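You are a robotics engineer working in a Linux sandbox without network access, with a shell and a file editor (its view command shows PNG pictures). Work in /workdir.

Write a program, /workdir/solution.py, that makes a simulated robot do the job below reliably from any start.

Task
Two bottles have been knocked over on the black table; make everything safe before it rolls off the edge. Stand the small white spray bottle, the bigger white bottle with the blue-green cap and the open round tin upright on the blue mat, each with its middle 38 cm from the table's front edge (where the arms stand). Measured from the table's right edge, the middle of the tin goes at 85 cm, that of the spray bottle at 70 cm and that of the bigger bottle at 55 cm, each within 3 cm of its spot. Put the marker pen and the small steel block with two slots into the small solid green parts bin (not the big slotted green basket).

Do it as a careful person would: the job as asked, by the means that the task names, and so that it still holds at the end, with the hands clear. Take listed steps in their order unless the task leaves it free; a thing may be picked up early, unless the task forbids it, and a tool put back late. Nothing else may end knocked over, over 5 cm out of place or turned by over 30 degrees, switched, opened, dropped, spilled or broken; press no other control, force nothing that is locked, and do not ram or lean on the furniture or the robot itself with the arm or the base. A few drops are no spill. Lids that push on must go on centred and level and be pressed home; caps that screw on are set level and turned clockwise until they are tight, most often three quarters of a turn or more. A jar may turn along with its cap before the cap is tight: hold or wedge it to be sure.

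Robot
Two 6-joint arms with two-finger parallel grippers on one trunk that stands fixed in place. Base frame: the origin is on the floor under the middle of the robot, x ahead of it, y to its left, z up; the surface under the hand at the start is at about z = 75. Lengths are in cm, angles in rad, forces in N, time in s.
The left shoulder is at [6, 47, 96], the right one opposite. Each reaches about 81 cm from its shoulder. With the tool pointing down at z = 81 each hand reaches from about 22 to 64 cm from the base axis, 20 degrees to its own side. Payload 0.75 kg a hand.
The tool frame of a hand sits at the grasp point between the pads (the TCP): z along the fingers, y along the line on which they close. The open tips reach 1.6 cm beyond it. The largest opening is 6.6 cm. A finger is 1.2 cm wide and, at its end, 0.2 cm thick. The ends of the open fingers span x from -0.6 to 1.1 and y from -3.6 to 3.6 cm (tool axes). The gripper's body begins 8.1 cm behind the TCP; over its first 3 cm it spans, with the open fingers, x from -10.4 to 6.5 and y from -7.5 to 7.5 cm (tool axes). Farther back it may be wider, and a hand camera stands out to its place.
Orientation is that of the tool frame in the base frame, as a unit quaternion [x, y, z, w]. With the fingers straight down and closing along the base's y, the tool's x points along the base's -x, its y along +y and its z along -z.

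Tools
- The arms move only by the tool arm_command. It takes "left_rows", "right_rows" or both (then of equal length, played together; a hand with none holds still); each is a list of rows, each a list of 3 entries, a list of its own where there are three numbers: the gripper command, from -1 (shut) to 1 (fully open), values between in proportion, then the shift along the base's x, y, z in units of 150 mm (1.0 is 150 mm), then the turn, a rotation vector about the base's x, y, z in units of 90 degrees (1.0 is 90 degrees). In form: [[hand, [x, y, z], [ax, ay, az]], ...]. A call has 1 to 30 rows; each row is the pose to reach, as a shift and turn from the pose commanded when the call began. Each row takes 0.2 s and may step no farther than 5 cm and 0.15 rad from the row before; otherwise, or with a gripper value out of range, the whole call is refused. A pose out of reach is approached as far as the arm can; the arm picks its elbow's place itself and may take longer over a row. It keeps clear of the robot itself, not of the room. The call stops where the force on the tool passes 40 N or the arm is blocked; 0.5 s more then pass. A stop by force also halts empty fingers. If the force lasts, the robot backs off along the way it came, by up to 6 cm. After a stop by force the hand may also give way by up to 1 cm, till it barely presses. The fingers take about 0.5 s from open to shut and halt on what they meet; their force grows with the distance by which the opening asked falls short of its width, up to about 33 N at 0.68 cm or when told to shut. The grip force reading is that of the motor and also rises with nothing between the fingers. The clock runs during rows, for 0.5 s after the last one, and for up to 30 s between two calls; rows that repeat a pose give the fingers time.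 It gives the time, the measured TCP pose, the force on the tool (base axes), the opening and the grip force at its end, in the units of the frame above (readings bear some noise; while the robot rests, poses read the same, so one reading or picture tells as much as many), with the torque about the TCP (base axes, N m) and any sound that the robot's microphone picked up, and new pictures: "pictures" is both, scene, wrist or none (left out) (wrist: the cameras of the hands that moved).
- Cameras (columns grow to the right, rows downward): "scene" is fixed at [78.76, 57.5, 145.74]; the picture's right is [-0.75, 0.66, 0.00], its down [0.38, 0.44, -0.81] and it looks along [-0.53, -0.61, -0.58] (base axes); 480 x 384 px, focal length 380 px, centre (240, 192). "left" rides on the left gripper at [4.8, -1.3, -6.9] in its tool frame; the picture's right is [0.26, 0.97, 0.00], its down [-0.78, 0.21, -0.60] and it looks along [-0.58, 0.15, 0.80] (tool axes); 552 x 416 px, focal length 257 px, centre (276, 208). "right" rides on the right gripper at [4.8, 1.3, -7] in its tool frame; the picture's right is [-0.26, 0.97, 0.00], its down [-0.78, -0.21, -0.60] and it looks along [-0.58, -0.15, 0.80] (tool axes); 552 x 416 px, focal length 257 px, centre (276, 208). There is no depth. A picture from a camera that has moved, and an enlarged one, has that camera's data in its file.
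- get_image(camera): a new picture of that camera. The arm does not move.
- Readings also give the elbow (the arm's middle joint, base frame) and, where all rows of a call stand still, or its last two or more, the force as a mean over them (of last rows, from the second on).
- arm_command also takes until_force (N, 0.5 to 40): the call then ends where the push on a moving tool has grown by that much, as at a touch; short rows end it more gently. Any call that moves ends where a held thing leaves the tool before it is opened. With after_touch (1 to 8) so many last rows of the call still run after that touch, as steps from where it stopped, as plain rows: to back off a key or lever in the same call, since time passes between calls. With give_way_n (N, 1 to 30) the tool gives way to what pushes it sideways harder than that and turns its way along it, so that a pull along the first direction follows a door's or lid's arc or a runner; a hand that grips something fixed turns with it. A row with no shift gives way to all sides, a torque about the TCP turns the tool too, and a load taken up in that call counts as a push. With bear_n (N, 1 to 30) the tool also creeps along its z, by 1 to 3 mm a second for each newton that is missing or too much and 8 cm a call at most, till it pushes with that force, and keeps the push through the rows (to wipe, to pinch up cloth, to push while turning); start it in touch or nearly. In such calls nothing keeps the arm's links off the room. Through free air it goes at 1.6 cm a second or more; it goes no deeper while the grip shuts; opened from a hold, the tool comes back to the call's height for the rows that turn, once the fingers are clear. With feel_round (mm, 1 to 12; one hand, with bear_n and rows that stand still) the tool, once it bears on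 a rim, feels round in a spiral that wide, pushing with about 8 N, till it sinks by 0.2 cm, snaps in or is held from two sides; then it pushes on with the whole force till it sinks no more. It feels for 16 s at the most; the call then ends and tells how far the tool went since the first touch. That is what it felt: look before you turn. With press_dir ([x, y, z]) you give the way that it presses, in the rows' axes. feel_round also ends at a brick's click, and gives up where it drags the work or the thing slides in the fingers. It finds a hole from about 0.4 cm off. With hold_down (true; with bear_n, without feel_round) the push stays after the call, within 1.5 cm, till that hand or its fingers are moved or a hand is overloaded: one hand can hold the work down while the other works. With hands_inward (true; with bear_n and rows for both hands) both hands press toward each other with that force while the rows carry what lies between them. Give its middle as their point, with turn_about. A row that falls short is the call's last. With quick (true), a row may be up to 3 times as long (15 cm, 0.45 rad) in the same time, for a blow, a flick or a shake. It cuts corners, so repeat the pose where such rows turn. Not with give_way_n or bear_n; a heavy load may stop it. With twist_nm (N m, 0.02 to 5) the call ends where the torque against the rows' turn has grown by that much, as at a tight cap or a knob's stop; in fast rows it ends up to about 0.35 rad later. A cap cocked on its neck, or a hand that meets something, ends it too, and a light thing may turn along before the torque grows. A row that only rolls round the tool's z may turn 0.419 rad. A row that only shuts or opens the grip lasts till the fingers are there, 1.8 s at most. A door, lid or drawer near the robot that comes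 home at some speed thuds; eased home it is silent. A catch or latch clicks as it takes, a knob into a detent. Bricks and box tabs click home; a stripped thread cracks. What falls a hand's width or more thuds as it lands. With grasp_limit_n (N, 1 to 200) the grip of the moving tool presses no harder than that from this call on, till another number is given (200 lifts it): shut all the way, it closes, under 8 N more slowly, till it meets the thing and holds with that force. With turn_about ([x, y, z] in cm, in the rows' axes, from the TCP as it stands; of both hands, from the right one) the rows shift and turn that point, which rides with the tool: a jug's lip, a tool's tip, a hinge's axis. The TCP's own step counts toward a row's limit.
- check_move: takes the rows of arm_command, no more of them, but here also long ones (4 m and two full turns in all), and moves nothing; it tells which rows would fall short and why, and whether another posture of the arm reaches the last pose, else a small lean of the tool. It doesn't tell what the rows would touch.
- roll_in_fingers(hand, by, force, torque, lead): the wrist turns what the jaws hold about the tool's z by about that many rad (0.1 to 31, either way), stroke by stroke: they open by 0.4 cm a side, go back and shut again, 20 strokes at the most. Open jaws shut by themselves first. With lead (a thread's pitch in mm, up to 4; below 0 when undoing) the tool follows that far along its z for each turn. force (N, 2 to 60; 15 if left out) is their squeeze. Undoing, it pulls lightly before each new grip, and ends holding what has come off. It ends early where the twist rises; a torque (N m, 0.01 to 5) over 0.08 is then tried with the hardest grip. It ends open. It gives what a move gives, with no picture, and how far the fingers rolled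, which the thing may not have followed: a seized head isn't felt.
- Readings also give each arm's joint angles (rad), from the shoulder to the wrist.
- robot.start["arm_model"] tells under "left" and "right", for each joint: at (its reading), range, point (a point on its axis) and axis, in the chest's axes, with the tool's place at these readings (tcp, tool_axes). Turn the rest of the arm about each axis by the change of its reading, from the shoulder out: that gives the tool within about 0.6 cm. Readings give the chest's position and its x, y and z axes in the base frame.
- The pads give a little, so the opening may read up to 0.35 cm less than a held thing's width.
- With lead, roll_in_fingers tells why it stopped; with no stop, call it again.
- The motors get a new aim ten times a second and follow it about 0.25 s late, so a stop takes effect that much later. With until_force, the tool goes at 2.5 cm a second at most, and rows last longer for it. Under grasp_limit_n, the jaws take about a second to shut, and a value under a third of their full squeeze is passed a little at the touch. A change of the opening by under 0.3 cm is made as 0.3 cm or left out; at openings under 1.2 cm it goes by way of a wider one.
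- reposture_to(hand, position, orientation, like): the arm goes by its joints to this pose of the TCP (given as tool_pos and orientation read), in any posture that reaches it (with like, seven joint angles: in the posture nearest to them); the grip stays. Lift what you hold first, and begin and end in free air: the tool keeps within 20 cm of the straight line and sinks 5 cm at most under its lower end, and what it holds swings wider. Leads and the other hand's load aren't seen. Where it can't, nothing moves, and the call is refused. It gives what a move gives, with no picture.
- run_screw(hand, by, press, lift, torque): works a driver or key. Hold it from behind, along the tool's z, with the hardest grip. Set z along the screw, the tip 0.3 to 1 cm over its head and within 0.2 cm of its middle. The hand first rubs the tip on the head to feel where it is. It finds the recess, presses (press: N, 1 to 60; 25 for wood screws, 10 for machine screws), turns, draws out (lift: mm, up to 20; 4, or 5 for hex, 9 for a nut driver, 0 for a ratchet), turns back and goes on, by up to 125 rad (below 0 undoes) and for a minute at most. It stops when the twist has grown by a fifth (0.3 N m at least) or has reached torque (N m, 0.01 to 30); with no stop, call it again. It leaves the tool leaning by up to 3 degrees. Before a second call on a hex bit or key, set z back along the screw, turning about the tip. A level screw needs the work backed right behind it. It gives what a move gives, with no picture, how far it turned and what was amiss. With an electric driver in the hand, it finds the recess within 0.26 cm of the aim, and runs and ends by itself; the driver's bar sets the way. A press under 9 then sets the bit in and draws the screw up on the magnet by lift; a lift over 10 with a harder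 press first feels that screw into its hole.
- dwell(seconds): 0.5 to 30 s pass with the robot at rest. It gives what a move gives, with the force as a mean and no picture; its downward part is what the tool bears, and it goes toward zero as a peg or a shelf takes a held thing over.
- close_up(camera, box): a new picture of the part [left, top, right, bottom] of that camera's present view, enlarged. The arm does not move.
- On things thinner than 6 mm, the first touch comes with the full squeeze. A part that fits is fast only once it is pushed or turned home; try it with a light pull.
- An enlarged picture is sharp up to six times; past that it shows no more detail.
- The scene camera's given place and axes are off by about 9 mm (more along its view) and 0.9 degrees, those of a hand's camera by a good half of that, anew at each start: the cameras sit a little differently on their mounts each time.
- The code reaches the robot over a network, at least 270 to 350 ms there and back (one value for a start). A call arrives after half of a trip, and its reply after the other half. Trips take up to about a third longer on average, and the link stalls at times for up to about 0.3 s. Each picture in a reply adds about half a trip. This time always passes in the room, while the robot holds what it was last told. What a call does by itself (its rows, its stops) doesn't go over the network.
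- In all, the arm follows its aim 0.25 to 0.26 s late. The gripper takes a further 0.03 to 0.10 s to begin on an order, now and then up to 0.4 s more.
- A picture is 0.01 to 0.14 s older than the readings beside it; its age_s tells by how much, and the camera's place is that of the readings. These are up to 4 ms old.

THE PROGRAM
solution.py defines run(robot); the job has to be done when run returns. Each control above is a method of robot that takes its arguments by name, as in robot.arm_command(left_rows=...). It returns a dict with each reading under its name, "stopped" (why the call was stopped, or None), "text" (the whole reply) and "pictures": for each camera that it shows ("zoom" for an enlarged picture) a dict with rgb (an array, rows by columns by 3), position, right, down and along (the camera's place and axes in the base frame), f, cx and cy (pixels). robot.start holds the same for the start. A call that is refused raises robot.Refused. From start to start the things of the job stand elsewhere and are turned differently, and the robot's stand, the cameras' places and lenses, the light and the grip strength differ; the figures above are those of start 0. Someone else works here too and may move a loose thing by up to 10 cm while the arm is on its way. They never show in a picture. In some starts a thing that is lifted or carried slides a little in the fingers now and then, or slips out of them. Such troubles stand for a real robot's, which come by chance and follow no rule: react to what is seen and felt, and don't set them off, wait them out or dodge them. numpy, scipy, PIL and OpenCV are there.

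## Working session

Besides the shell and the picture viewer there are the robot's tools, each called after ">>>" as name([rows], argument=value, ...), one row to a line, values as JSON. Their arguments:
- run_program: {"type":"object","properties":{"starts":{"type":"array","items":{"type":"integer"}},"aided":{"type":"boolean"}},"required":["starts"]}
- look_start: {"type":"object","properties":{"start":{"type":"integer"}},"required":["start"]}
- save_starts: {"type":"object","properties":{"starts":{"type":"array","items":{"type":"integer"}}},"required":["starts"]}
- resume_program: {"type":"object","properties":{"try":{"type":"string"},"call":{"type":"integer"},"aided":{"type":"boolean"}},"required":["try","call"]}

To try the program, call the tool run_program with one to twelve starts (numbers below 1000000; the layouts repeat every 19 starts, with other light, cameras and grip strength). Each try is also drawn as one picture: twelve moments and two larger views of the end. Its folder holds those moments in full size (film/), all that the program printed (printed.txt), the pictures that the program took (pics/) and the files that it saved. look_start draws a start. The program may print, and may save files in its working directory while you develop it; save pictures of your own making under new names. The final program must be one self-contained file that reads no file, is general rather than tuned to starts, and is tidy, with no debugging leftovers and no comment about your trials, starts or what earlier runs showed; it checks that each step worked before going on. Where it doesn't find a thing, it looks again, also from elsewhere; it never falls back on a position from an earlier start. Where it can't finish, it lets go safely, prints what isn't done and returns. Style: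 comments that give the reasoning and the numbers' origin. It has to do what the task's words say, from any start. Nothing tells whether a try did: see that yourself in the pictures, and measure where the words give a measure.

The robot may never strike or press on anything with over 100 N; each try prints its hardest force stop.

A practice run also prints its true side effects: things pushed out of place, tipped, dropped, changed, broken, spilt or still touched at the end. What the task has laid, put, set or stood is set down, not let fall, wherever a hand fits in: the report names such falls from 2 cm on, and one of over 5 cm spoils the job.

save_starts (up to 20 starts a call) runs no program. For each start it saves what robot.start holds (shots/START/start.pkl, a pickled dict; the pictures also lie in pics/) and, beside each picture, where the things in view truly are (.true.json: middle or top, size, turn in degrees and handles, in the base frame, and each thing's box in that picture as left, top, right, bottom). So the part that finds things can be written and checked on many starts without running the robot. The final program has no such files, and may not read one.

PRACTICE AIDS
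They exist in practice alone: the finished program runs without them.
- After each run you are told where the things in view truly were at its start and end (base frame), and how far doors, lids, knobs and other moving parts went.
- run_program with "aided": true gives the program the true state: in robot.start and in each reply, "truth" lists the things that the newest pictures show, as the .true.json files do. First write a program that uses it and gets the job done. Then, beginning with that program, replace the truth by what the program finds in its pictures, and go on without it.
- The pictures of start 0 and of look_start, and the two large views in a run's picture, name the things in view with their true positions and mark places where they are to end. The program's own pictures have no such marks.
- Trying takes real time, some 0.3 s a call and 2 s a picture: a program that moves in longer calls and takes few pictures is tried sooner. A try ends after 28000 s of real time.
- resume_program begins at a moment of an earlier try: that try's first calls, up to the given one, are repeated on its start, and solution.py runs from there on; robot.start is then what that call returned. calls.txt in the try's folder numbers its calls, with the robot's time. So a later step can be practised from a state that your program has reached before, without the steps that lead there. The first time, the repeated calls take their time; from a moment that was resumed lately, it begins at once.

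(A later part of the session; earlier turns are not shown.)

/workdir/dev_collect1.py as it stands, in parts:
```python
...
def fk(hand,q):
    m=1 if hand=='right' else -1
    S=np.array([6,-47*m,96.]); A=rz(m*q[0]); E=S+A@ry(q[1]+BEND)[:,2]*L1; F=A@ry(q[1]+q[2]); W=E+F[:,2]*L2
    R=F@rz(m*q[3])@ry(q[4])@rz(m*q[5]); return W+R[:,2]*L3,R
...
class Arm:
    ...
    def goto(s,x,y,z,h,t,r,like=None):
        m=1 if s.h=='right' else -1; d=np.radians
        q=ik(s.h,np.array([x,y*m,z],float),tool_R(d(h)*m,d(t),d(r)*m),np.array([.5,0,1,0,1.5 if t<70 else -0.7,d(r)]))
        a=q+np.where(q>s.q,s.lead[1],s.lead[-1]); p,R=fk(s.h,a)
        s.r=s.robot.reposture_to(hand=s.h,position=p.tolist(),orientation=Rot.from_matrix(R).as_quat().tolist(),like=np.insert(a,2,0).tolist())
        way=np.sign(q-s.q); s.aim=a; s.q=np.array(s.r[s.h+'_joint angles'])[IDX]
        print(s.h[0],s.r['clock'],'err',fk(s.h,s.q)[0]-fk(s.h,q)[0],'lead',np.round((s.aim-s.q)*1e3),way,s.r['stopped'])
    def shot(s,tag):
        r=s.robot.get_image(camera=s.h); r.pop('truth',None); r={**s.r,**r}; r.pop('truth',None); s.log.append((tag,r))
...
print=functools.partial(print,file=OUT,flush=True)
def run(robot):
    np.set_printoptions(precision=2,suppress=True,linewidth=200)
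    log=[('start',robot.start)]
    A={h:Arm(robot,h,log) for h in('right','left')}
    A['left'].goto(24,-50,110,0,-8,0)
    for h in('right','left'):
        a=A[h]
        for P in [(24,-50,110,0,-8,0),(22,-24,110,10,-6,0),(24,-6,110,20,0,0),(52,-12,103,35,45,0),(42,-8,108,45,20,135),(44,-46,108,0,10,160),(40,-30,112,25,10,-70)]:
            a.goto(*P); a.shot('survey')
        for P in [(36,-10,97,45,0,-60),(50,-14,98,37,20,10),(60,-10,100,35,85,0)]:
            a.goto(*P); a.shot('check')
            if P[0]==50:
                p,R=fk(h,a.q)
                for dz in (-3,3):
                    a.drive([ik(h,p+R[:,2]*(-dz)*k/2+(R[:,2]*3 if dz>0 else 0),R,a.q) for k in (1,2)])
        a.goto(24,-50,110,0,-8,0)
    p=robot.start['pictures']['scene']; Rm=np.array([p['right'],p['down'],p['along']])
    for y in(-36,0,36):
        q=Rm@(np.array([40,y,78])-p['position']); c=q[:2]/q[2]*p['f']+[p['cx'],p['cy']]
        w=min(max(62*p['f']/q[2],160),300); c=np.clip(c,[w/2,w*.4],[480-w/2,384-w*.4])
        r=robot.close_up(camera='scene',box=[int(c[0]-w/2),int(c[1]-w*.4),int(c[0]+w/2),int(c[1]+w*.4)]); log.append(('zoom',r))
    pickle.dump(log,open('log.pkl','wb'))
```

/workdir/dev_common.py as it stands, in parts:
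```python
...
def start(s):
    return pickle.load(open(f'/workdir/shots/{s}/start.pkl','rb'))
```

View /workdir/view/w.png

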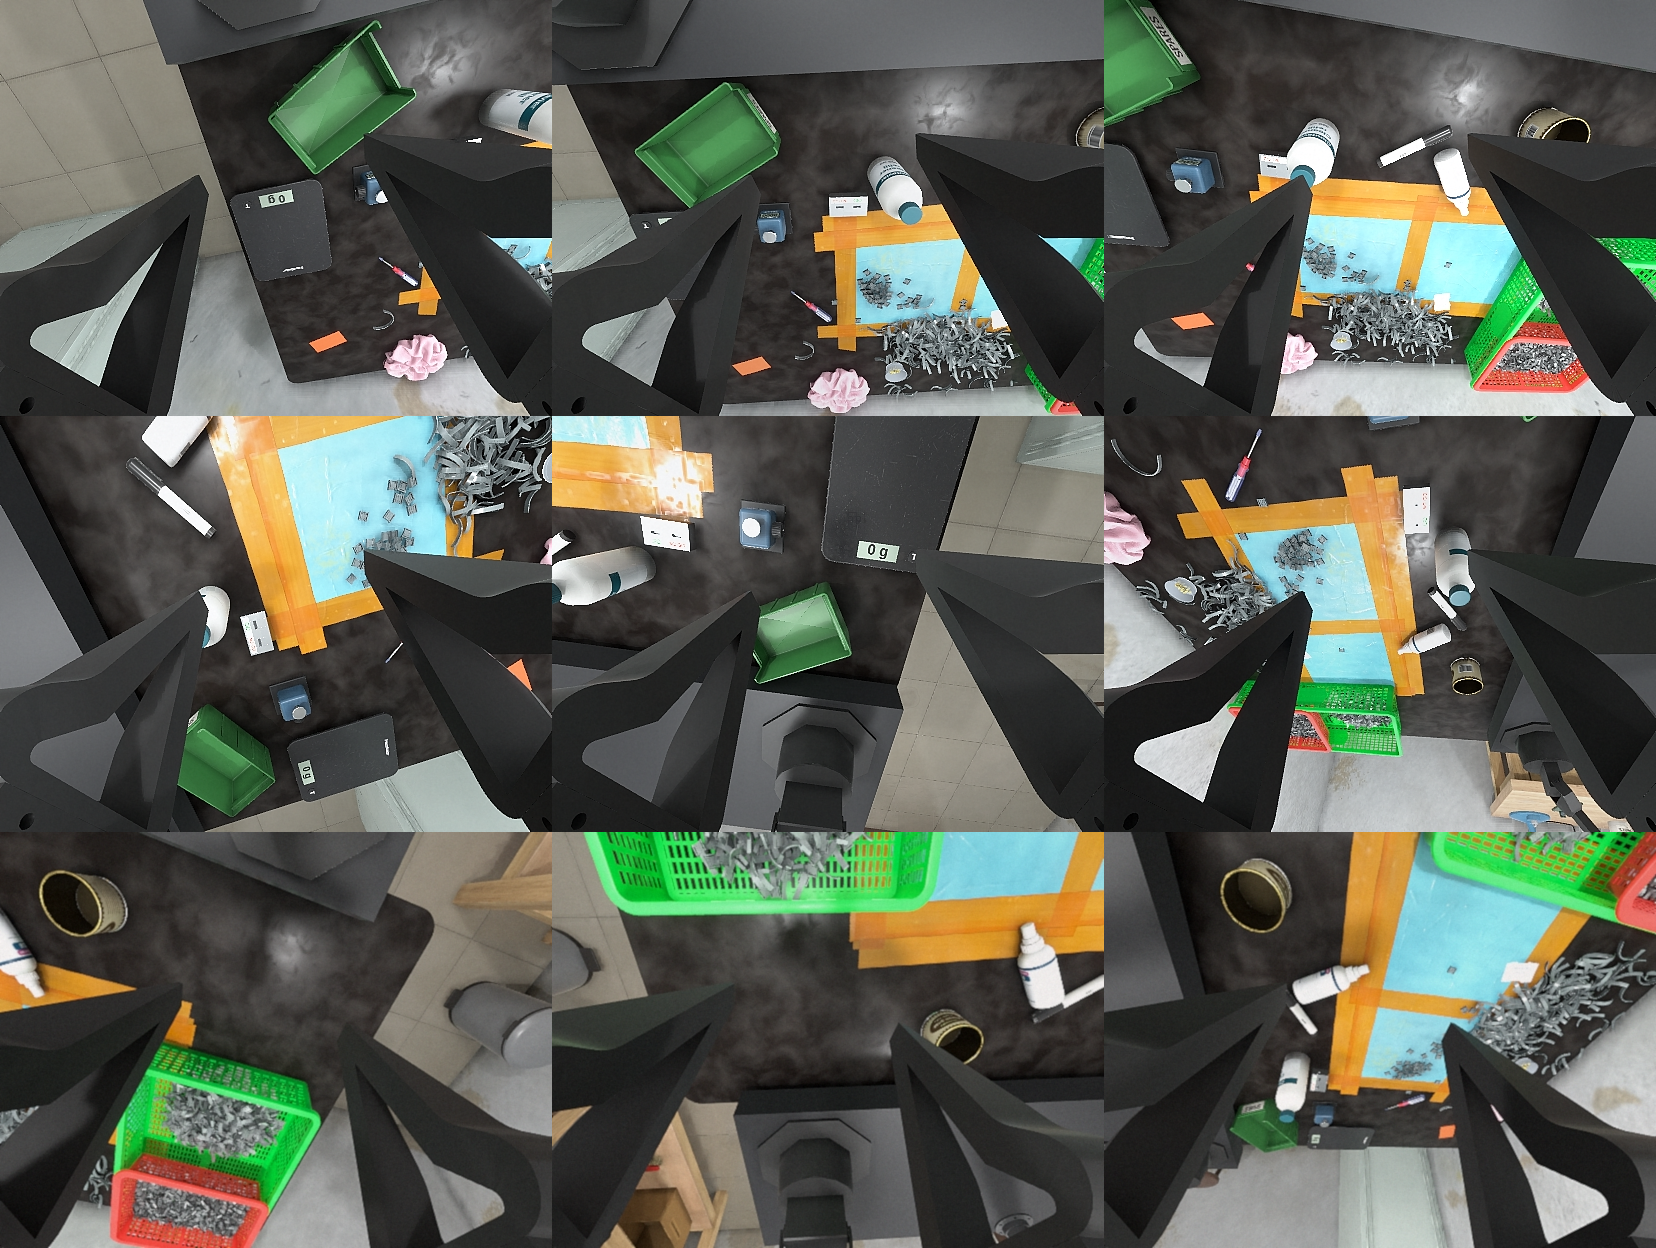

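```bash
cd /workdir; cat > src/00_head.py <<'EOF'
"""Stand two bottles and a tin on their spots and put a pen and a block into the parts bin.

The program first photographs the table from a ring of poses. The table's own texture ties the
pictures together, which calibrates both arms and all cameras. It then measures the table's edges,
fits a shape model of each thing to the pictures, and moves the things one by one: plan a grasp
that is free of collisions, look again from close by, grip, carry, set down by touch, and check.
Lengths are in cm, angles in rad and forces in N; places are in the robot's base frame.
"""
import itertools
from dataclasses import dataclass, field

import cv2
import numpy as np
from scipy import ndimage
from scipy.spatial.transform import Rotation

TABLE_Z = 75.0  # from the robot's description; the calibration takes the table top as this plane
UP = np.array([0.0, 0.0, 1.0])
HANDS = ("left", "right")
MIRROR = {"right": 1.0, "left": -1.0}  # the left arm is the right one mirrored in y


# ---------------------------------------------------------------------------------- geometry
def turn_z(angle):
    """Rotation matrices about z, for one angle or an array of them."""
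    c, s = np.cos(angle), np.sin(angle)
    out = np.zeros(np.shape(angle) + (3, 3))
    out[..., 0, 0], out[..., 0, 1], out[..., 1, 0], out[..., 1, 1], out[..., 2, 2] = c, -s, s, c, 1
    return out


def turn_y(angle):
    """Rotation matrices about y, for one angle or an array of them."""
    c, s = np.cos(angle), np.sin(angle)
    out = np.zeros(np.shape(angle) + (3, 3))
    out[..., 0, 0], out[..., 0, 2], out[..., 2, 0], out[..., 2, 2], out[..., 1, 1] = c, s, -s, c, 1
    return out


def frame(rotation, place):
    """4 x 4 poses from rotations and places (both may be arrays of them)."""
    place = np.asarray(place, float)
    out = np.zeros(np.broadcast_shapes(rotation.shape[:-2], place.shape[:-1]) + (4, 4))
    out[..., :3, :3], out[..., :3, 3], out[..., 3, 3] = rotation, place, 1
    return out


def nudge(six):
    """The pose that shifts by the first three numbers and turns by the last three."""
    return frame(cv2.Rodrigues(np.array(six[3:], float))[0], six[:3])


def shifted(pose, by):
    """Poses moved by a vector given in the base's axes."""
    return frame(pose[..., :3, :3], pose[..., :3, 3] + by)


def carry(pose, points):
    """Points (n x 3) given in a pose's frame, in the outer frame; poses may be stacked."""
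    return points @ np.swapaxes(pose[..., :3, :3], -1, -2) + pose[..., None, :3, 3]


def turn_between(start, end):
    """Rotation vector, in the base's axes, that leads from one pose's attitude to another's."""
    return Rotation.from_matrix(end[:3, :3] @ start[:3, :3].T).as_rotvec()


def tool_attitude(heading, tilt, roll=0.0):
    """Fingers down, leaned by `tilt` toward `heading`, then rolled about their own axis."""
    return turn_z(heading) @ turn_y(np.pi - np.asarray(tilt)) @ turn_z(roll)


def length(vectors):
    return np.linalg.norm(vectors, axis=-1)


EOF
cat > src/10_kin.py <<'EOF'
# -------------------------------------------------------------------------------- kinematics
JOINTS = [0, 1, 3, 4, 5, 6]  # the third of the seven readings is a fixed dummy


class Kinematics:
    """One arm: waist, shoulder, elbow and a wrist whose three axes meet.

    The motors' readings are not the links' true angles. `errors` holds what the calibration
    finds: six zero offsets and, for each joint, how far it gives under the arm's own weight.
    """

    def __init__(self, start, hand):
        model = start["arm_model"][hand]
        _, shoulder, _, elbow, _, wrist, _ = np.array(model["point"])
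        self.mirror = MIRROR[hand]
        self.shoulder = shoulder + start["chest position"]
        self.upper, self.fore = length(elbow - shoulder), length(wrist - elbow)
        self.hand = length(np.array(model["tcp"]) - wrist)
        # The upper arm is cranked: it leans forward by this much at a shoulder reading of zero.
        self.crank = np.arccos((elbow - shoulder)[2] / self.upper) - abs(model["at"][1])
        lean = np.arctan2((elbow - shoulder) @ turn_z(self.mirror * model["at"][0])[:, 0],
                          (elbow - shoulder)[2])
        self.crank = lean - model["at"][1]
        self.low, self.high = np.array(model["range"])[JOINTS].T
        self.errors = np.zeros(12)

    def chain(self, q):
        """Elbow, wrist and tool pose, and the six joint axes, for link angles q (..., 6)."""
        waist = turn_z(self.mirror * q[..., 0])
        elbow = self.shoulder + self.upper * (waist @ turn_y(q[..., 1] + self.crank))[..., 2]
        fore = waist @ turn_y(q[..., 1] + q[..., 2])
        wrist = elbow + self.fore * fore[..., 2]
        rolled = fore @ turn_z(self.mirror * q[..., 3])
        tool = rolled @ turn_y(q[..., 4]) @ turn_z(self.mirror * q[..., 5])
        axes = (self.mirror * waist[..., 2], waist[..., 1], waist[..., 1],
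                self.mirror * fore[..., 2], rolled[..., 1], self.mirror * tool[..., 2])
        return elbow, wrist, frame(tool, wrist + self.hand * tool[..., 2]), axes

    def tool(self, q):
        return self.chain(q)[2]

    def slack(self, q):
        """True link angles less the motors' readings."""
        elbow, wrist, tool, axes = self.chain(q)
        # The hand's weight is taken to hang midway along it, a little toward its bracket.
        weight = (wrist + tool[..., :3, 3]) / 2 - tool[..., :3, 0]
        pivots = (self.shoulder, self.shoulder, elbow, wrist, wrist, wrist)
        levers = [np.sum(axis * np.cross(weight - pivot, -UP), -1)
                  for axis, pivot in zip(axes, pivots)]
        return self.errors[:6] + self.errors[6:] * np.stack(levers, -1)

    def true_tool(self, q):
        """Where the tool really is when the motors read q."""
        return self.tool(q + self.slack(q))

    def solve(self, pose, flip=1.0):
        """Link angles (elbow up) for tool poses; `flip` is the sign of the wrist's bend.

        A pose beyond reach gives an arm stretched straight, which `room` then rejects.
        """
        reach = pose[..., :3, 3] - self.hand * pose[..., :3, 2] - self.shoulder
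        cosine = (length(reach) ** 2 - self.upper ** 2 - self.fore ** 2) / (2 * self.upper * self.fore)
        bend = np.arccos(np.clip(cosine, -1, 1))
        waist = np.arctan2(reach[..., 1], reach[..., 0])
        lean = (np.arctan2(length(reach[..., :2]), reach[..., 2])
                - np.arctan2(self.fore * np.sin(bend), self.upper + self.fore * np.cos(bend)))
        w = np.swapaxes(turn_z(waist) @ turn_y(lean + bend), -1, -2) @ pose[..., :3, :3]
        return np.stack([self.mirror * waist, lean - self.crank, bend + self.crank,
                         self.mirror * np.arctan2(flip * w[..., 1, 2], flip * w[..., 0, 2]),
                         flip * np.arccos(np.clip(w[..., 2, 2], -1, 1)),
                         self.mirror * np.arctan2(flip * w[..., 2, 1], -flip * w[..., 2, 0])], -1)

    def motors(self, pose, flip=1.0):
        """The motor readings at which the tool truly has this pose."""
        links = self.solve(pose, flip)
        return links - self.slack(links)

    def room(self, q):
        """Angle left to the nearest joint stop, stretched elbow or straight wrist.

        Near those two straight poses the robot's own path following stalls.
        """
        stops = np.minimum(q - self.low, self.high - q).min(-1)
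        return np.minimum(stops, np.minimum(q[..., 2] - self.crank - 0.2, np.abs(q[..., 4]) - 0.2))


EOF
sed -i '/self.crank = np.arccos/d' src/10_kin.py
cat > src/20_view.py <<'EOF'
# ----------------------------------------------------------------------------------- pictures
PLATE_X, PLATE_Y, PLATE_Z = 17.0, 61.0, 83.3
MAP_CORNER, MAP_SIZE, MAP_SCALE = np.array([6.0, -90.0]), (72, 180), 5


class View:
    """A picture with its camera's pose, as read and as calibrated."""

    def __init__(self, picture, camera, joints, gaps):
        self.rgb, self.camera, self.joints, self.gaps = picture["rgb"], camera, joints, gaps
        self.f, self.centre = picture["f"], np.array([picture["cx"], picture["cy"]]) - 0.5
        axes = np.array([picture["right"], picture["down"], picture["along"]]).T
        self.read = frame(Rotation.from_matrix(axes).as_matrix(), picture["position"])
        self.pose = self.read
        self.size = np.array(self.rgb.shape[1::-1])

    def project(self, points, pose=None):
        """Pixels of points; those behind the camera land far outside the picture."""
        pose = self.pose if pose is None else pose
        local = (points - pose[:3, 3]) @ pose[:3, :3]
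        pixels = local[..., :2] / np.maximum(local[..., 2:], 0.1) * self.f + self.centre
        return np.where(local[..., 2:] > 0.1, np.clip(pixels, -9e3, 9e3), -9e3)

    def on_table(self, pixels, pose=None):
        """Where the rays through these pixels meet the table top."""
        pose = self.pose if pose is None else pose
        rays = np.column_stack([(pixels - self.centre) / self.f, np.ones(len(pixels))]) @ pose[:3, :3].T
        return pose[:3, 3] + rays * ((TABLE_Z - pose[2, 3]) / rays[:, 2:])


def sample(image, pixels):
    """Interpolated values of an image at pixels (..., 2); zero outside it."""
    flat = pixels.reshape(-1, 2).astype(np.float32)
    count = len(flat)
    flat = np.concatenate([flat, np.zeros((512 - count % 512, 2), np.float32)]).reshape(-1, 512, 2)
    values = cv2.remap(image, flat, None, cv2.INTER_LINEAR)
    return values.reshape((-1,) + image.shape[2:])[:count].reshape(pixels.shape[:-1] + image.shape[2:])


def map_grid(scale=MAP_SCALE, height=0.0):
    rows, columns = np.mgrid[:MAP_SIZE[0] * scale, :MAP_SIZE[1] * scale] / scale
    return np.stack([rows + MAP_CORNER[0], columns + MAP_CORNER[1], np.full(rows.shape, TABLE_Z + height)], -1)


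def table_features(view):
    """SIFT features of the picture laid flat on the table: their pixels and descriptors."""
    grid = map_grid()
    pixels = view.project(grid)
    # The logarithm brings out the black top's faint mottling as strongly as the tape's.
    grey = np.log(cv2.GaussianBlur(view.rgb.mean(2).astype(np.float32), (0, 0), 0.7) + 12)
    flat = np.clip((sample(grey, pixels) - 3.0) * 98, 0, 255).astype(np.uint8)
    free = (sample(view.free.astype(np.float32), pixels) > 0.99) & (length(grid - view.pose[:3, 3]) < 0.3 * view.f)
    free = cv2.erode(free.astype(np.uint8), np.ones((9, 9)))
    sift = cv2.SIFT_create(contrastThreshold=0.006)
    points = sorted({p.pt: p for p in sift.detect(flat, free)}.values(), key=lambda p: -p.response)[:1000]
    if len(points) < 20:
        return np.zeros((0, 2)), np.zeros((0, 128), np.float32)
    for point in points:
        point.angle = 0  # all flattened pictures share the base's axes
    points, descriptors = sift.compute(flat, points)
    spots = np.array([[*(MAP_CORNER + np.array(p.pt[::-1]) / MAP_SCALE), TABLE_Z] for p in points])
    return view.project(spots), descriptors / length(descriptors)[:, None]


def match(first, second, reach):
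    """Pixels in two views that show the same spots of the table, at most `reach` apart as now placed."""
    (pixels_a, codes_a), (pixels_b, codes_b) = first.features, second.features
    if min(len(pixels_a), len(pixels_b)) < 20:
        return None
    spots_a, spots_b = first.on_table(pixels_a)[:, :2], second.on_table(pixels_b)[:, :2]
    apart = (spots_a ** 2).sum(1)[:, None] + (spots_b ** 2).sum(1) - 2 * spots_a @ spots_b.T
    likeness = np.where(apart < reach ** 2, codes_a @ codes_b.T, 0)
    best = likeness.argmax(1)
    rows = np.arange(len(best))
    rows = rows[(likeness.argmax(0)[best] == rows) & (likeness[rows, best] > 0.88)]
    if len(rows) < 12:
        return None
    _, agree = cv2.findHomography(spots_a[rows], spots_b[best[rows]], cv2.RANSAC, 0.25)
    if agree is None or agree.sum() < 12:
        return None
    rows = rows[agree[:, 0] > 0]
    rows = rows[::len(rows) // 60 + 1]
    return pixels_a[rows], pixels_b[best[rows]]


EOF
cat > dev_cal.py <<'EOF'
import sys,pickle,time
exec(''.join(open(f'/workdir/src/{n}.py').read() for n in ('00_head','10_kin','20_view')))
np.set_printoptions(precision=2,suppress=True,linewidth=200)
FM=np.ones((416,552),np.uint8)
for P in ([(195,160),(228,200),(180,416),(0,416),(0,262)],[(352,120),(552,145),(552,416),(478,416),(345,165)]): cv2.fillPoly(FM,[np.array(P)],0)
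def load(path):
    L=pickle.load(open(path,'rb')); V=[]; q={}; st=L[0][1]
    for tag,r in L:
        for h in HANDS:
            if h+'_joint angles' in r: q[h]=np.array(r[h+'_joint angles'])[JOINTS]
        for k,p in r['pictures'].items():
            cam='scene' if k=='zoom' else k
            v=View(p,cam,dict(q),None); v.tag=tag
            v.free=np.ones(v.rgb.shape[:2],np.uint8) if cam=='scene' else FM if cam=='right' else FM[:,::-1]
            V.append(v)
    return st,V
def adjust(V,K,pairs,x,sig,loose,iters,scale):
    def poses(x):
        out=[]
        for i,h in enumerate(HANDS): K[h].errors=x[18*i:18*i+12]
        D={h:None for h in HANDS}
        out=[None]*len(V)
        for i,h in enumerate(HANDS):
            ids=[j for j,v in enumerate(V) if v.camera==h]; q=np.array([V[j].joints[h] for j in ids])
            T=K[h].true_tool(q)@np.linalg.inv(K[h].tool(q))@np.array([V[j].read for j in ids])@nudge(x[18*i+12:18*i+18])
            for j,t in zip(ids,T): out[j]=t
        for j,v in enumerate(V):
            if v.camera=='scene': out[j]=v.read@nudge(x[36:42])
        return np.array(out)
    n=len(V); e=1e-5; N=42
    for it in range(iters):
        base=poses(x[:N]); T=base@np.array([nudge(s) for s in x[N:].reshape(n,6)])
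        C=np.zeros((n,6,len(x)))
        for k in range(N):
            y=x[:N].copy(); y[k]+=e; d=np.linalg.inv(base)@poses(y)
            C[:,:,k]=np.stack([d[:,0,3],d[:,1,3],d[:,2,3],d[:,2,1],d[:,0,2],d[:,1,0]],-1)/e
        for j in range(n): C[j,:,N+6*j:N+6*j+6]=np.eye(6)
        C=C.reshape(6*n,-1); H=np.zeros((6*n,6*n)); g=np.zeros(6*n); steps=[nudge(s) for s in np.eye(6)*e]; allr=[]
        for a,b,pa,pb in pairs:
            def res(Ta,Tb):
                P=(V[a].on_table(pa,Ta)+V[b].on_table(pb,Tb))/2
                return np.hstack([V[a].project(P,Ta)-pa,V[b].project(P,Tb)-pb])
            r=res(T[a],T[b]); J=np.stack([res(T[a]@s,T[b])-r for s in steps]+[res(T[a],T[b]@s)-r for s in steps],-1)/e
            sc=max(0.5,scale*0.5**it); w=1/(1+(length(r)/sc)**2)/max(sc,1)**2; allr.append(length(r))
            ix=np.r_[6*a:6*a+6,6*b:6*b+6]
            H[np.ix_(ix,ix)]+=np.einsum('nij,nik,n->jk',J,J,w); g[ix]+=np.einsum('nij,ni,n->j',J,r,w)
        x=x-np.linalg.solve(C.T@H@C+np.diag(sig**-2),C.T@g+x/sig**2)
    base=poses(x[:N]); T=base@np.array([nudge(s) for s in x[N:].reshape(n,6)])
    for v,t,b in zip(V,T,base): v.pose=t; v.model=b
    return x,np.median(np.concatenate(allr))
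def calibrate(st,V,loose=('check',),verbose=True,flex=1):
    K={h:Kinematics(st,h) for h in HANDS}
    arm=[.03]*6+[1e-9,3e-4*flex,5e-4*flex,1e-3*flex,1e-3*flex,1e-9]+[.35]*3+[.006]*3
    sig=np.array(arm*2+[.6,.6,.9]+[.012]*3+sum([[1e-3]*3+[1e-5]*3 if v.camera=='scene' else [2.]*3+[.05]*3 if v.tag in loose else [.1]*3+[.003]*3 for v in V],[]))
    x=np.zeros(len(sig)); t=time.time()
    for reach,iters,scale in ((12,8,30),(1.5,5,2)):
        for v in V: v.features=table_features(v)
        pairs=[(a,b,*m) for a,b in itertools.combinations(range(len(V)),2) if not V[a].camera==V[b].camera=='scene' and (m:=match(V[a],V[b],reach))]
        x,med=adjust(V,K,pairs,x,sig,loose,iters,scale)
        if verbose: print('pairs',len(pairs),'med',round(med,2),'t',round(time.time()-t,1))
    for j,v in enumerate(V): v.nm=sum(len(p[2]) for p in pairs if j in p[:2])
    return K,x
if __name__=='__main__':
  for path in sys.argv[1:]:
    st,V=load(path+'/log.pkl'); print(path); K,x=calibrate(st,V)
    for i,h in enumerate(HANDS): print(h,'off deg',np.degrees(x[18*i:18*i+6]),'flex mrad/cm',x[18*i+6:18*i+12]*1e3,'mount',x[18*i+12:18*i+15],np.degrees(x[18*i+15:18*i+18]))
    for j,v in enumerate(V):
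        if v.camera!='scene' and (v.tag=='check' or len(sys.argv)==2):
            t=np.linalg.inv(v.read)@K[v.camera].tool(v.joints[v.camera])
            print('  ',v.camera[0],v.tag,v.nm,'tcp',((v.pose-v.model)@t)[:3,3],'rot',np.degrees(turn_between(v.model,v.pose)))
    pickle.dump(([(v.pose,v.model) for v in V],x),open(path+'/cal.pkl','wb'))
EOF
time python3 dev_cal.py runs/007_start3
```

```text
runs/007_start3
pairs 75 med 0.46 t 4.4
pairs 89 med 0.47 t 8.3
left off deg [-1.17 -0.26 -0.42  2.83  1.52  3.22] flex mrad/cm [-0.   -0.02  0.26  0.25  0.52 -0.  ] mount [ 0.51 -0.34 -0.37] [ 0.34 -0.04 -0.25]
right off deg [-1.1  -0.44  0.14  4.08 -0.24 -3.25] flex mrad/cm [-0.    0.01  0.19  0.17  0.51 -0.  ] mount [-0.26  0.16 -0.37] [ 0.17  0.13 -0.04]
   r start 355 tcp [-0.02  0.03  0.02] rot [ 0.01 -0.02 -0.01]
   l start 208 tcp [-0.03  0.    0.01] rot [-0.05 -0.01  0.02]
   r survey 74 tcp [0.01 0.03 0.01] rot [ 0.04 -0.02  0.07]
   r survey 303 tcp [ 0.04  0.02 -0.01] rot [ 0.01 -0.03  0.01]
   r survey 325 tcp [-0.01 -0.03 -0.02] rot [-0.02  0.01  0.  ]
   r survey 31 tcp [-0.01 -0.01 -0.  ] rot [ 0.    0.02 -0.  ]
   r survey 245 tcp [-0.03 -0.04 -0.03] rot [ 0.03 -0.03  0.  ]
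   r survey 75 tcp [-0.01  0.01  0.02] rot [0.05 0.01 0.  ]
   r survey 332 tcp [ 0.03 -0.06 -0.01] rot [-0.03  0.02 -0.04]
   r check 193 tcp [-0.27 -0.13  0.02] rot [-0.01 -0.35 -0.03]
   r check 130 tcp [-0.17  0.05  0.02] rot [-0.17 -0.07 -0.19]
   r check 0 tcp [0. 0. 0.] rot [0. 0. 0.]
   l survey 39 tcp [-0.01  0.    0.  ] rot [ 0.01  0.01 -0.  ]
   l survey 163 tcp [ 0.05 -0.02  0.05] rot [-0.02 -0.01  0.  ]
   l survey 403 tcp [-0.02  0.06  0.03] rot [-0.02  0.02  0.05]
   l survey 56 tcp [-0.02 -0.02 -0.03] rot [-0.03  0.06  0.  ]
   l survey 272 tcp [0. 0. 0.] rot [ 0.03  0.01 -0.02]
   l survey 128 tcp [-0.    0.01 -0.04] rot [-0.01  0.01 -0.03]
   l survey 103 tcp [ 0.03  0.02 -0.03] rot [ 0.07 -0.04 -0.  ]
   l check 165 tcp [-0.06  0.26  0.11] rot [-0.21  0.09 -0.12]
   l check 46 tcp [-0.16  0.06 -0.1 ] rot [ 0.06 -0.15 -0.  ]
   l check 0 tcp [0. 0. 0.] rot [0. 0. 0.]
real	0m8.836s
user	0m11.786s
sys	0m1.006s
```

```bash
cd /workdir; python3 dev_cal.py runs/007_start{5,10,13,14,18} runs/006_start{2,6} | grep -v "check 0 " | cut -c1-170
```

```text
runs/007_start5
pairs 61 med 0.46 t 4.1
pairs 76 med 0.47 t 7.5
left off deg [ 0.69  0.66 -0.2  -2.55  0.74 -1.44] flex mrad/cm [-0.   -0.05 -0.1  -0.05 -0.19  0.  ] mount [-0.17  0.45  0.21] [-0.15  0.13  0.19]
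right off deg [ 0.19  0.6   0.37 -1.23  0.03  3.08] flex mrad/cm [-0.   -0.12 -0.09 -0.05 -0.45 -0.  ] mount [-0.29 -0.34  0.05] [ 0.47 -0.23  0.01]
   r check 80 tcp [-0.02  0.07 -0.08] rot [0.12 0.18 0.03]
   r check 182 tcp [ 0.15  0.12 -0.03] rot [-0.1   0.23 -0.04]
   l check 62 tcp [ 0.28 -0.12  0.08] rot [ 0.33  0.61 -0.19]
   l check 20 tcp [ 0.15  0.18 -0.06] rot [-0.21  0.1  -0.17]
runs/007_start10
pairs 102 med 0.44 t 4.3
pairs 103 med 0.43 t 8.1
left off deg [-0.52  0.07  0.06  1.41 -0.86  0.79] flex mrad/cm [ 0.   -0.01  0.04 -0.12  0.11 -0.  ] mount [-0.16  0.15  0.32] [-0.33 -0.31 -0.25]
right off deg [-0.94 -0.29 -0.02  2.76 -0.75 -2.61] flex mrad/cm [ 0.    0.08  0.06 -0.07  0.19  0.  ] mount [ 0.35 -0.36 -0.23] [-0.28  0.22 -0.  ]
   r check 100 tcp [-0.04 -0.16 -0.02] rot [ 0.09 -0.02 -0.02]
   r check 183 tcp [-0.12 -0.01  0.03] rot [ 0.01 -0.1  -0.07]
   l check 191 tcp [-0.11  0.12  0.14] rot [-0.06  0.08 -0.03]
   l check 66 tcp [-0.06  0.01 -0.12] rot [-0.26 -0.21 -0.15]
runs/007_start13
pairs 59 med 0.55 t 4.3
pairs 69 med 0.51 t 8.0
left off deg [-1.7   0.07  0.28  3.    2.54  2.11] flex mrad/cm [ 0.   -0.05 -0.06 -0.01 -0.22 -0.  ] mount [0.08 0.49 0.26] [-0.08 -0.04 -0.14]
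right off deg [-0.31 -0.76  0.52  1.55 -0.45  0.58] flex mrad/cm [ 0.    0.04  0.08  0.23  0.14 -0.  ] mount [-0.23  0.31  0.15] [-0.1  -0.27 -0.15]
   r check 12 tcp [-0.4   0.11 -0.04] rot [-0.05 -0.29 -0.1 ]
   r check 124 tcp [-0.05  0.17  0.1 ] rot [-0.01 -0.08  0.12]
   l check 158 tcp [ 0.04 -0.05  0.02] rot [-0.02  0.18 -0.07]
   l check 175 tcp [ 0.17 -0.21  0.04] rot [0.26 0.32 0.08]
runs/007_start14
pairs 95 med 0.44 t 3.9
pairs 104 med 0.43 t 7.4
left off deg [-0.35  0.06 -0.68  0.88 -0.15 -0.39] flex mrad/cm [-0.   -0.12  0.07  0.36  0.31 -0.  ] mount [ 0.52  0.31 -0.12] [ 0.16  0.   -0.03]
right off deg [ 1.56  0.18 -0.34 -3.49 -1.28 -4.66] flex mrad/cm [-0.    0.08 -0.13  0.04 -0.03 -0.  ] mount [ 0.15 -0.12 -0.32] [-0.17 -0.13 -0.35]
   r check 138 tcp [-0.01 -0.17 -0.05] rot [ 0.28 -0.25 -0.05]
   r check 91 tcp [-0.05 -0.52  0.07] rot [ 0.24 -0.    0.26]
   l check 320 tcp [ 0.07  0.17 -0.01] rot [-0.19  0.24 -0.03]
   l check 65 tcp [-0.41  0.12  0.1 ] rot [ 0.39 -0.03  0.17]
runs/007_start18
pairs 100 med 0.46 t 4.8
pairs 107 med 0.46 t 9.2
left off deg [ 1.23  0.46  0.3  -0.8  -2.28  1.53] flex mrad/cm [ 0.   -0.08 -0.1   0.21 -0.46 -0.  ] mount [0.34 0.14 0.7 ] [ 0.24 -0.22 -0.28]
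right off deg [ 0.4   0.5  -0.2  -4.37  2.49  0.11] flex mrad/cm [ 0.    0.   -0.13 -0.04  0.19  0.  ] mount [-0.26  0.38  0.02] [0.33 0.2  0.18]
   r check 91 tcp [-0.01  0.05  0.06] rot [-0.18  0.25 -0.15]
   r check 109 tcp [ 0.15  0.   -0.05] rot [-0.07 -0.01 -0.08]
   l check 243 tcp [-0.09 -0.17  0.09] rot [ 0.06  0.01 -0.  ]
   l check 70 tcp [ 0.36 -0.2   0.03] rot [0.39 0.45 0.16]
runs/006_start2
pairs 77 med 0.44 t 4.3
pairs 77 med 0.44 t 8.1
left off deg [-0.63  0.31  0.93  1.52 -0.05 -1.63] flex mrad/cm [-0.   -0.06 -0.17 -0.12 -0.63 -0.  ] mount [0.17 0.69 0.94] [ 0.02 -0.08  0.01]
right off deg [-0.36  0.07  0.48  1.13 -0.73 -2.61] flex mrad/cm [-0.    0.04 -0.09 -0.14 -0.32  0.  ] mount [ 0.51 -0.17  0.13] [ 0.12 -0.15 -0.3 ]
   r check 62 tcp [-0.03 -0.02  0.02] rot [-0.08 -0.02  0.04]
   r check 160 tcp [0.07 0.   0.13] rot [-0.01  0.21 -0.1 ]
   l check 77 tcp [-0.14 -0.05  0.11] rot [-0.08 -0.    0.17]
   l check 43 tcp [ 0.07 -0.17  0.14] rot [0.1  0.4  0.23]
runs/006_start6
pairs 85 med 0.4 t 4.5
pairs 91 med 0.4 t 8.6
left off deg [ 1.11  0.42 -0.4   0.03 -3.24  2.73] flex mrad/cm [-0.   -0.03 -0.12  0.01 -0.23 -0.  ] mount [-0.34 -0.56 -0.25] [ 0.2  -0.06 -0.15]
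right off deg [ 0.83  1.12 -0.59 -4.87  1.52 -0.31] flex mrad/cm [-0.   -0.13 -0.19 -0.12 -0.33  0.  ] mount [-0.08  0.01 -0.28] [-0.04 -0.03 -0.03]
   r check 16 tcp [-0.45 -0.76 -0.16] rot [ 0.41 -0.49 -0.33]
   r check 66 tcp [-0.08 -0.09  0.03] rot [-0.17  0.08 -0.16]
   l check 279 tcp [ 0.14 -0.03 -0.07] rot [-0.03  0.04  0.01]
   l check 24 tcp [ 0.11  0.09 -0.03] rot [0.08 0.2  0.05]
```

```bash
cd /workdir; cat > dev_fing.py <<'EOF'
from dev_cal import *
import glob
RUNS=['007_start3','007_start5','007_start10','007_start13','007_start14','007_start18','006_start2','006_start6']
def loadcal(run):
    st,V=load(f'runs/{run}/log.pkl'); P,x=pickle.load(open(f'runs/{run}/cal.pkl','rb'))
    K={h:Kinematics(st,h) for h in HANDS}
    for i,h in enumerate(HANDS): K[h].errors=x[18*i:18*i+12]
    for v,(p,m) in zip(V,P): v.pose=p; v.model=m
    return st,V,K,x
if __name__=='__main__':
    tiles=[]
    for run in RUNS[:4]:
        st,V,K,x=loadcal(run); row=[]
        for h in HANDS:
            S=np.stack([np.log(v.rgb.mean(2)+10) for v in V if v.camera==h])
            G=np.stack([np.hypot(cv2.Sobel(s,-1,1,0),cv2.Sobel(s,-1,0,1)) for s in S])
            im=np.clip((np.median(S,0)-2.6)*90,0,255).astype(np.uint8); 
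            row.append(im[100:,60:500]); row.append(np.clip(np.median(G,0)*120,0,255).astype(np.uint8)[100:,60:500])
        tiles.append(np.hstack(row))
    cv2.imwrite('view/f.png',np.vstack(tiles))
EOF
python3 dev_fing.py
```

```text
(no output)
```

View /workdir/view/f.png

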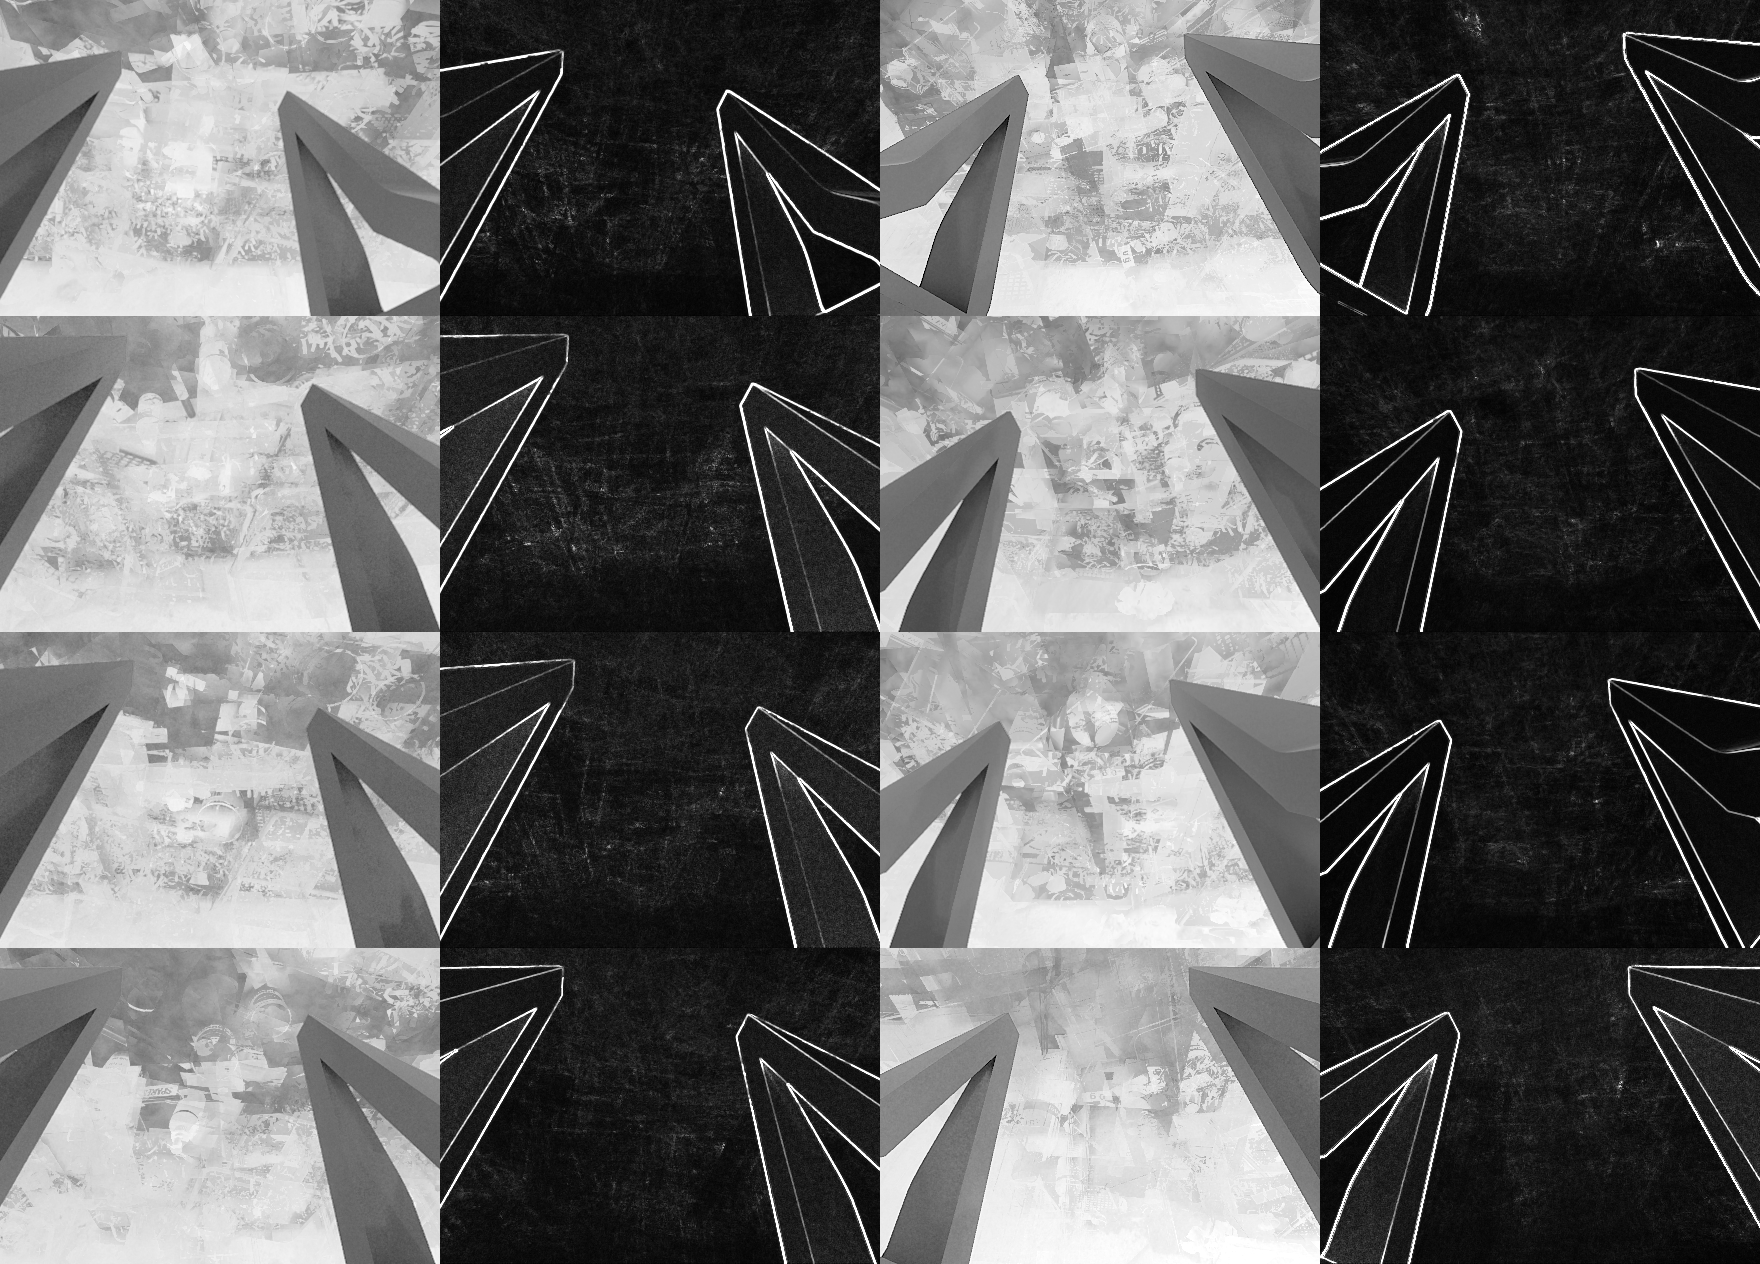

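```bash
cd /workdir; python3 - <<'EOF'
s=open('dev_collect1.py').read()
s=s.replace("    pickle.dump(log","""    def zoom(X,w):
        q=Rm@(np.array(X)-p['position']); c=q[:2]/q[2]*p['f']+[p['cx'],p['cy']]; w=w*p['f']/q[2]
        c=np.clip(c,[w/2,w*.4],[480-w/2,384-w*.4])
        r=robot.close_up(camera='scene',box=[int(c[0]-w/2),int(c[1]-w*.4),int(c[0]+w/2),int(c[1]+w*.4)]); log.append(('geo',{**A['right'].r,**r}))
    zoom([39,-13.2,83],24); zoom([37,5.4,81],22); zoom([31.5,30.3,78],20); zoom([31.8,-36.2,79],28); zoom([39.1,12.5,76],20)
    a=A['right']; X=np.array([42,-12,104.]); v=X-p['position']; h=np.degrees(np.arctan2(-v[1],-v[0])); t=np.degrees(np.arctan2(-v[2],np.hypot(v[0],v[1])))
    for roll in (0,90,170):
        a.goto(42,-12,100,h,t,roll); pp,R=fk('right',a.q); zoom(pp-R[:,2]*9,36)
    a.goto(36,-36,100,0,-5,0); a.shot('geo'); a.goto(30,-40,97,20,0,0); a.shot('geo')
    pickle.dump(log""").replace("for P in [(36,-10,97,45,0,-60),(50,-14,98,37,20,10),(60,-10,100,35,85,0)]:","for P in [(36,-10,97,45,0,-60),(52,-14,98,37,20,10)]:")
open('solution.py','w').write(s)
EOF
```

```text
(no output)
```

>>> run_program(starts=[4])

```text
start 4: the program ran to its end; ended at 75 s after 57 calls; force stops 0; side effects: none; picture: runs/008_start4/film.png
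truly, at the start (base frame, cm): white spray bottle middle [37.0, 5.4, 80.4], turned -90.0 degrees; blue mat top [59.0, 5.0, 75.0], turned -90.0 degrees; refill bottle middle [39.0, -13.2, 82.9], turned -90.0 degrees; cream tin middle [31.5, 30.3, 78.3], turned 59.0 degrees; gauge block middle [37.3, -3.3, 76.0], turned -91.0 degrees; green spare bin middle [31.8, -36.2, 78.7], turned 107.0 degrees; marker pen middle [39.1, 12.5, 75.9], turned -177.0 degrees; refill cap middle [39.0, -13.2, 90.4], turned -90.0 degrees; spray button middle [37.0, 5.4, 87.8], slid to -0.0 (shut 0.0, open 0.5); spray head middle [37.0, 5.4, 81.3], turned -90.0 degrees; counter key middle [47.9, -34.0, 80.8], slid to -0.0 (shut 0.0, open 0.6)
truly, at the end (base frame, cm): white spray bottle middle [37.0, 5.4, 80.4], turned -90.0 degrees; blue mat top [59.0, 5.0, 75.0], turned -90.0 degrees; refill bottle middle [39.0, -13.2, 82.9], turned -90.0 degrees; cream tin middle [31.5, 30.3, 78.3], turned 59.0 degrees; gauge block middle [37.3, -3.3, 76.0], turned -91.0 degrees; green spare bin middle [31.8, -36.2, 78.7], turned 107.0 degrees; marker pen middle [39.1, 12.5, 75.9], turned -177.0 degrees; counter key middle [47.9, -34.0, 80.8], slid to -0.0 (shut 0.0, open 0.6); reset knob middle [47.7, -36.9, 78.0], turned to -0.0 degrees (shut 0.0, open 360.0); tally counter middle [47.5, -34.0, 77.3], turned -90.0 degrees; refill cap middle [39.0, -13.2, 90.4], turned -90.0 degrees; parts scale tare button middle [46.4, -57.3, 76.9], slid to -0.0 (shut 0.0, open 0.2); parts scale middle [55.0, -51.8, 75.9], turned -90.0 degrees
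truly, parts that move: spray button slides from 0 (shut) to 5 (open) mm: -0 at the start, -0 to -0 on the way, -0 at the end; counter key slides from 0 (shut) to 6 (open) mm: -0 at the start, -0 to -0 on the way, -0 at the end; parts scale tare button slides from 0 (shut) to 2 (open) mm: -0 at the start, -0 to -0 on the way, -0 at the end; reset knob turns from 0 (shut) to 360 (open) degrees: -0 at the start, -0 to -0 on the way, -0 at the end
```

```bash
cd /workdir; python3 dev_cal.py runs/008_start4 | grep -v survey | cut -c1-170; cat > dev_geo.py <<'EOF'
from dev_fing import *
st,V,K,x=loadcal('008_start4'); G=[v for v in V if v.tag=='geo']
def plane(v,o,ex,ez,xr,zr,S,gam=1):
    xs=np.arange(xr[0],xr[1],1/S); zs=np.arange(zr[1],zr[0],-1/S)
    P=o+xs[None,:,None]*ex+zs[:,None,None]*ez
    im=sample(v.rgb,v.project(P)); im=np.ascontiguousarray((255*(im/255.)**gam).astype(np.uint8)); ov=im.copy()
    for a in range(int(xr[0]),int(xr[1])+1):
        u=int(round((a-xr[0])*S)); cv2.line(ov,(u,0),(u,9999),(255,255,0) if a%5==0 else (255,0,0),1)
    for a in range(int(zr[0]),int(zr[1])+1):
        u=int(round((zr[1]-a)*S)); cv2.line(ov,(0,u),(9999,u),(255,255,0) if a%5==0 else (255,0,0),1)
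    im=cv2.addWeighted(im,.7,ov,.3,0)
    for a in range(int(xr[0]),int(xr[1])+1):
        if a%5==0: cv2.putText(im,str(a),(int((a-xr[0])*S)+2,12),0,.45,(0,255,0),1)
    for a in range(int(zr[0]),int(zr[1])+1):
        if a%5==0: cv2.putText(im,str(a),(2,int((zr[1]-a)*S)-2),0,.45,(0,255,0),1)
    return im
def pad(ims):
    H=max(i.shape[0] for i in ims); return np.hstack([np.pad(i,((0,H-i.shape[0]),(0,4),(0,0))) for i in ims])
if __name__=='__main__':
    ims=[]
    for v,ax in zip(G[5:8],(1,0,1)):
        T=K['right'].true_tool(v.joints['right'])
        ims.append(plane(v,T[:3,3],T[:3,ax],-T[:3,2],(-12,12) if ax==0 else (-10,10),(-3,25),26,0.6))
    cv2.imwrite('view/g.png',pad(ims)[:,:,::-1])
    ims=[]
    for v,c,zr in zip(G[:3],([39,-13.2,75],[37,5.4,75],[31.5,30.3,75]),(19,19,19)):
        c=np.array(c); e=np.cross(c-v.pose[:3,3],UP); e/=length(e); ims.append(plane(v,c,e,UP,(-4,4),(-4,zr),36)); print('elev',np.degrees(np.arcsin((v.pose[2,3]-c[2]-7)/length(v.pose[:3,3]-c))))
    b=turn_z(np.radians(107)); 
    ims.append(np.vstack([plane(G[-1],np.array([31.8,-36.2,z]),b[:,1],-b[:,0],(-11,11),(-7,7),29) for z in (82.5,75.3)]))
    cv2.imwrite('view/g2.png',pad(ims)[:,:,::-1])
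    cv2.imwrite('view/g3.png',pad([G[3].rgb,G[4].rgb,G[-2].rgb])[:,:,::-1])
EOF
python3 dev_geo.py
```

```text
runs/008_start4
pairs 80 med 0.49 t 5.0
pairs 89 med 0.48 t 9.3
left off deg [ 1.76  1.12 -1.22 -5.63  2.23  7.14] flex mrad/cm [-0.    0.05 -0.32 -0.16 -0.38  0.  ] mount [-0.37 -0.3  -0.78] [ 0.26  0.05 -0.28]
right off deg [ 1.35  1.1  -0.58 -3.52  0.06  0.77] flex mrad/cm [-0.   -0.21 -0.07 -0.2   0.    0.  ] mount [0.17 0.36 0.26] [0.16 0.42 0.33]
   r start 334 tcp [0.04 0.   0.01] rot [ 0.06 -0.03  0.05]
   l start 244 tcp [-0.   -0.03  0.07] rot [ 0.06 -0.04 -0.05]
   r check 0 tcp [0. 0. 0.] rot [0. 0. 0.]
   r check 106 tcp [0.45 0.29 0.09] rot [-0.41  0.64 -0.1 ]
   l check 202 tcp [ 0.08 -0.13  0.09] rot [ 0.48 -0.16  0.26]
   l check 0 tcp [0. 0. 0.] rot [0. 0. 0.]
   r geo 89 tcp [-0.03 -0.02  0.  ] rot [-0.02  0.07 -0.01]
   r geo 167 tcp [ 0.    0.02 -0.05] rot [-0.07  0.05  0.07]
elev 47.464136421204685
elev 49.80084935086386
elev 48.968911145502695
```

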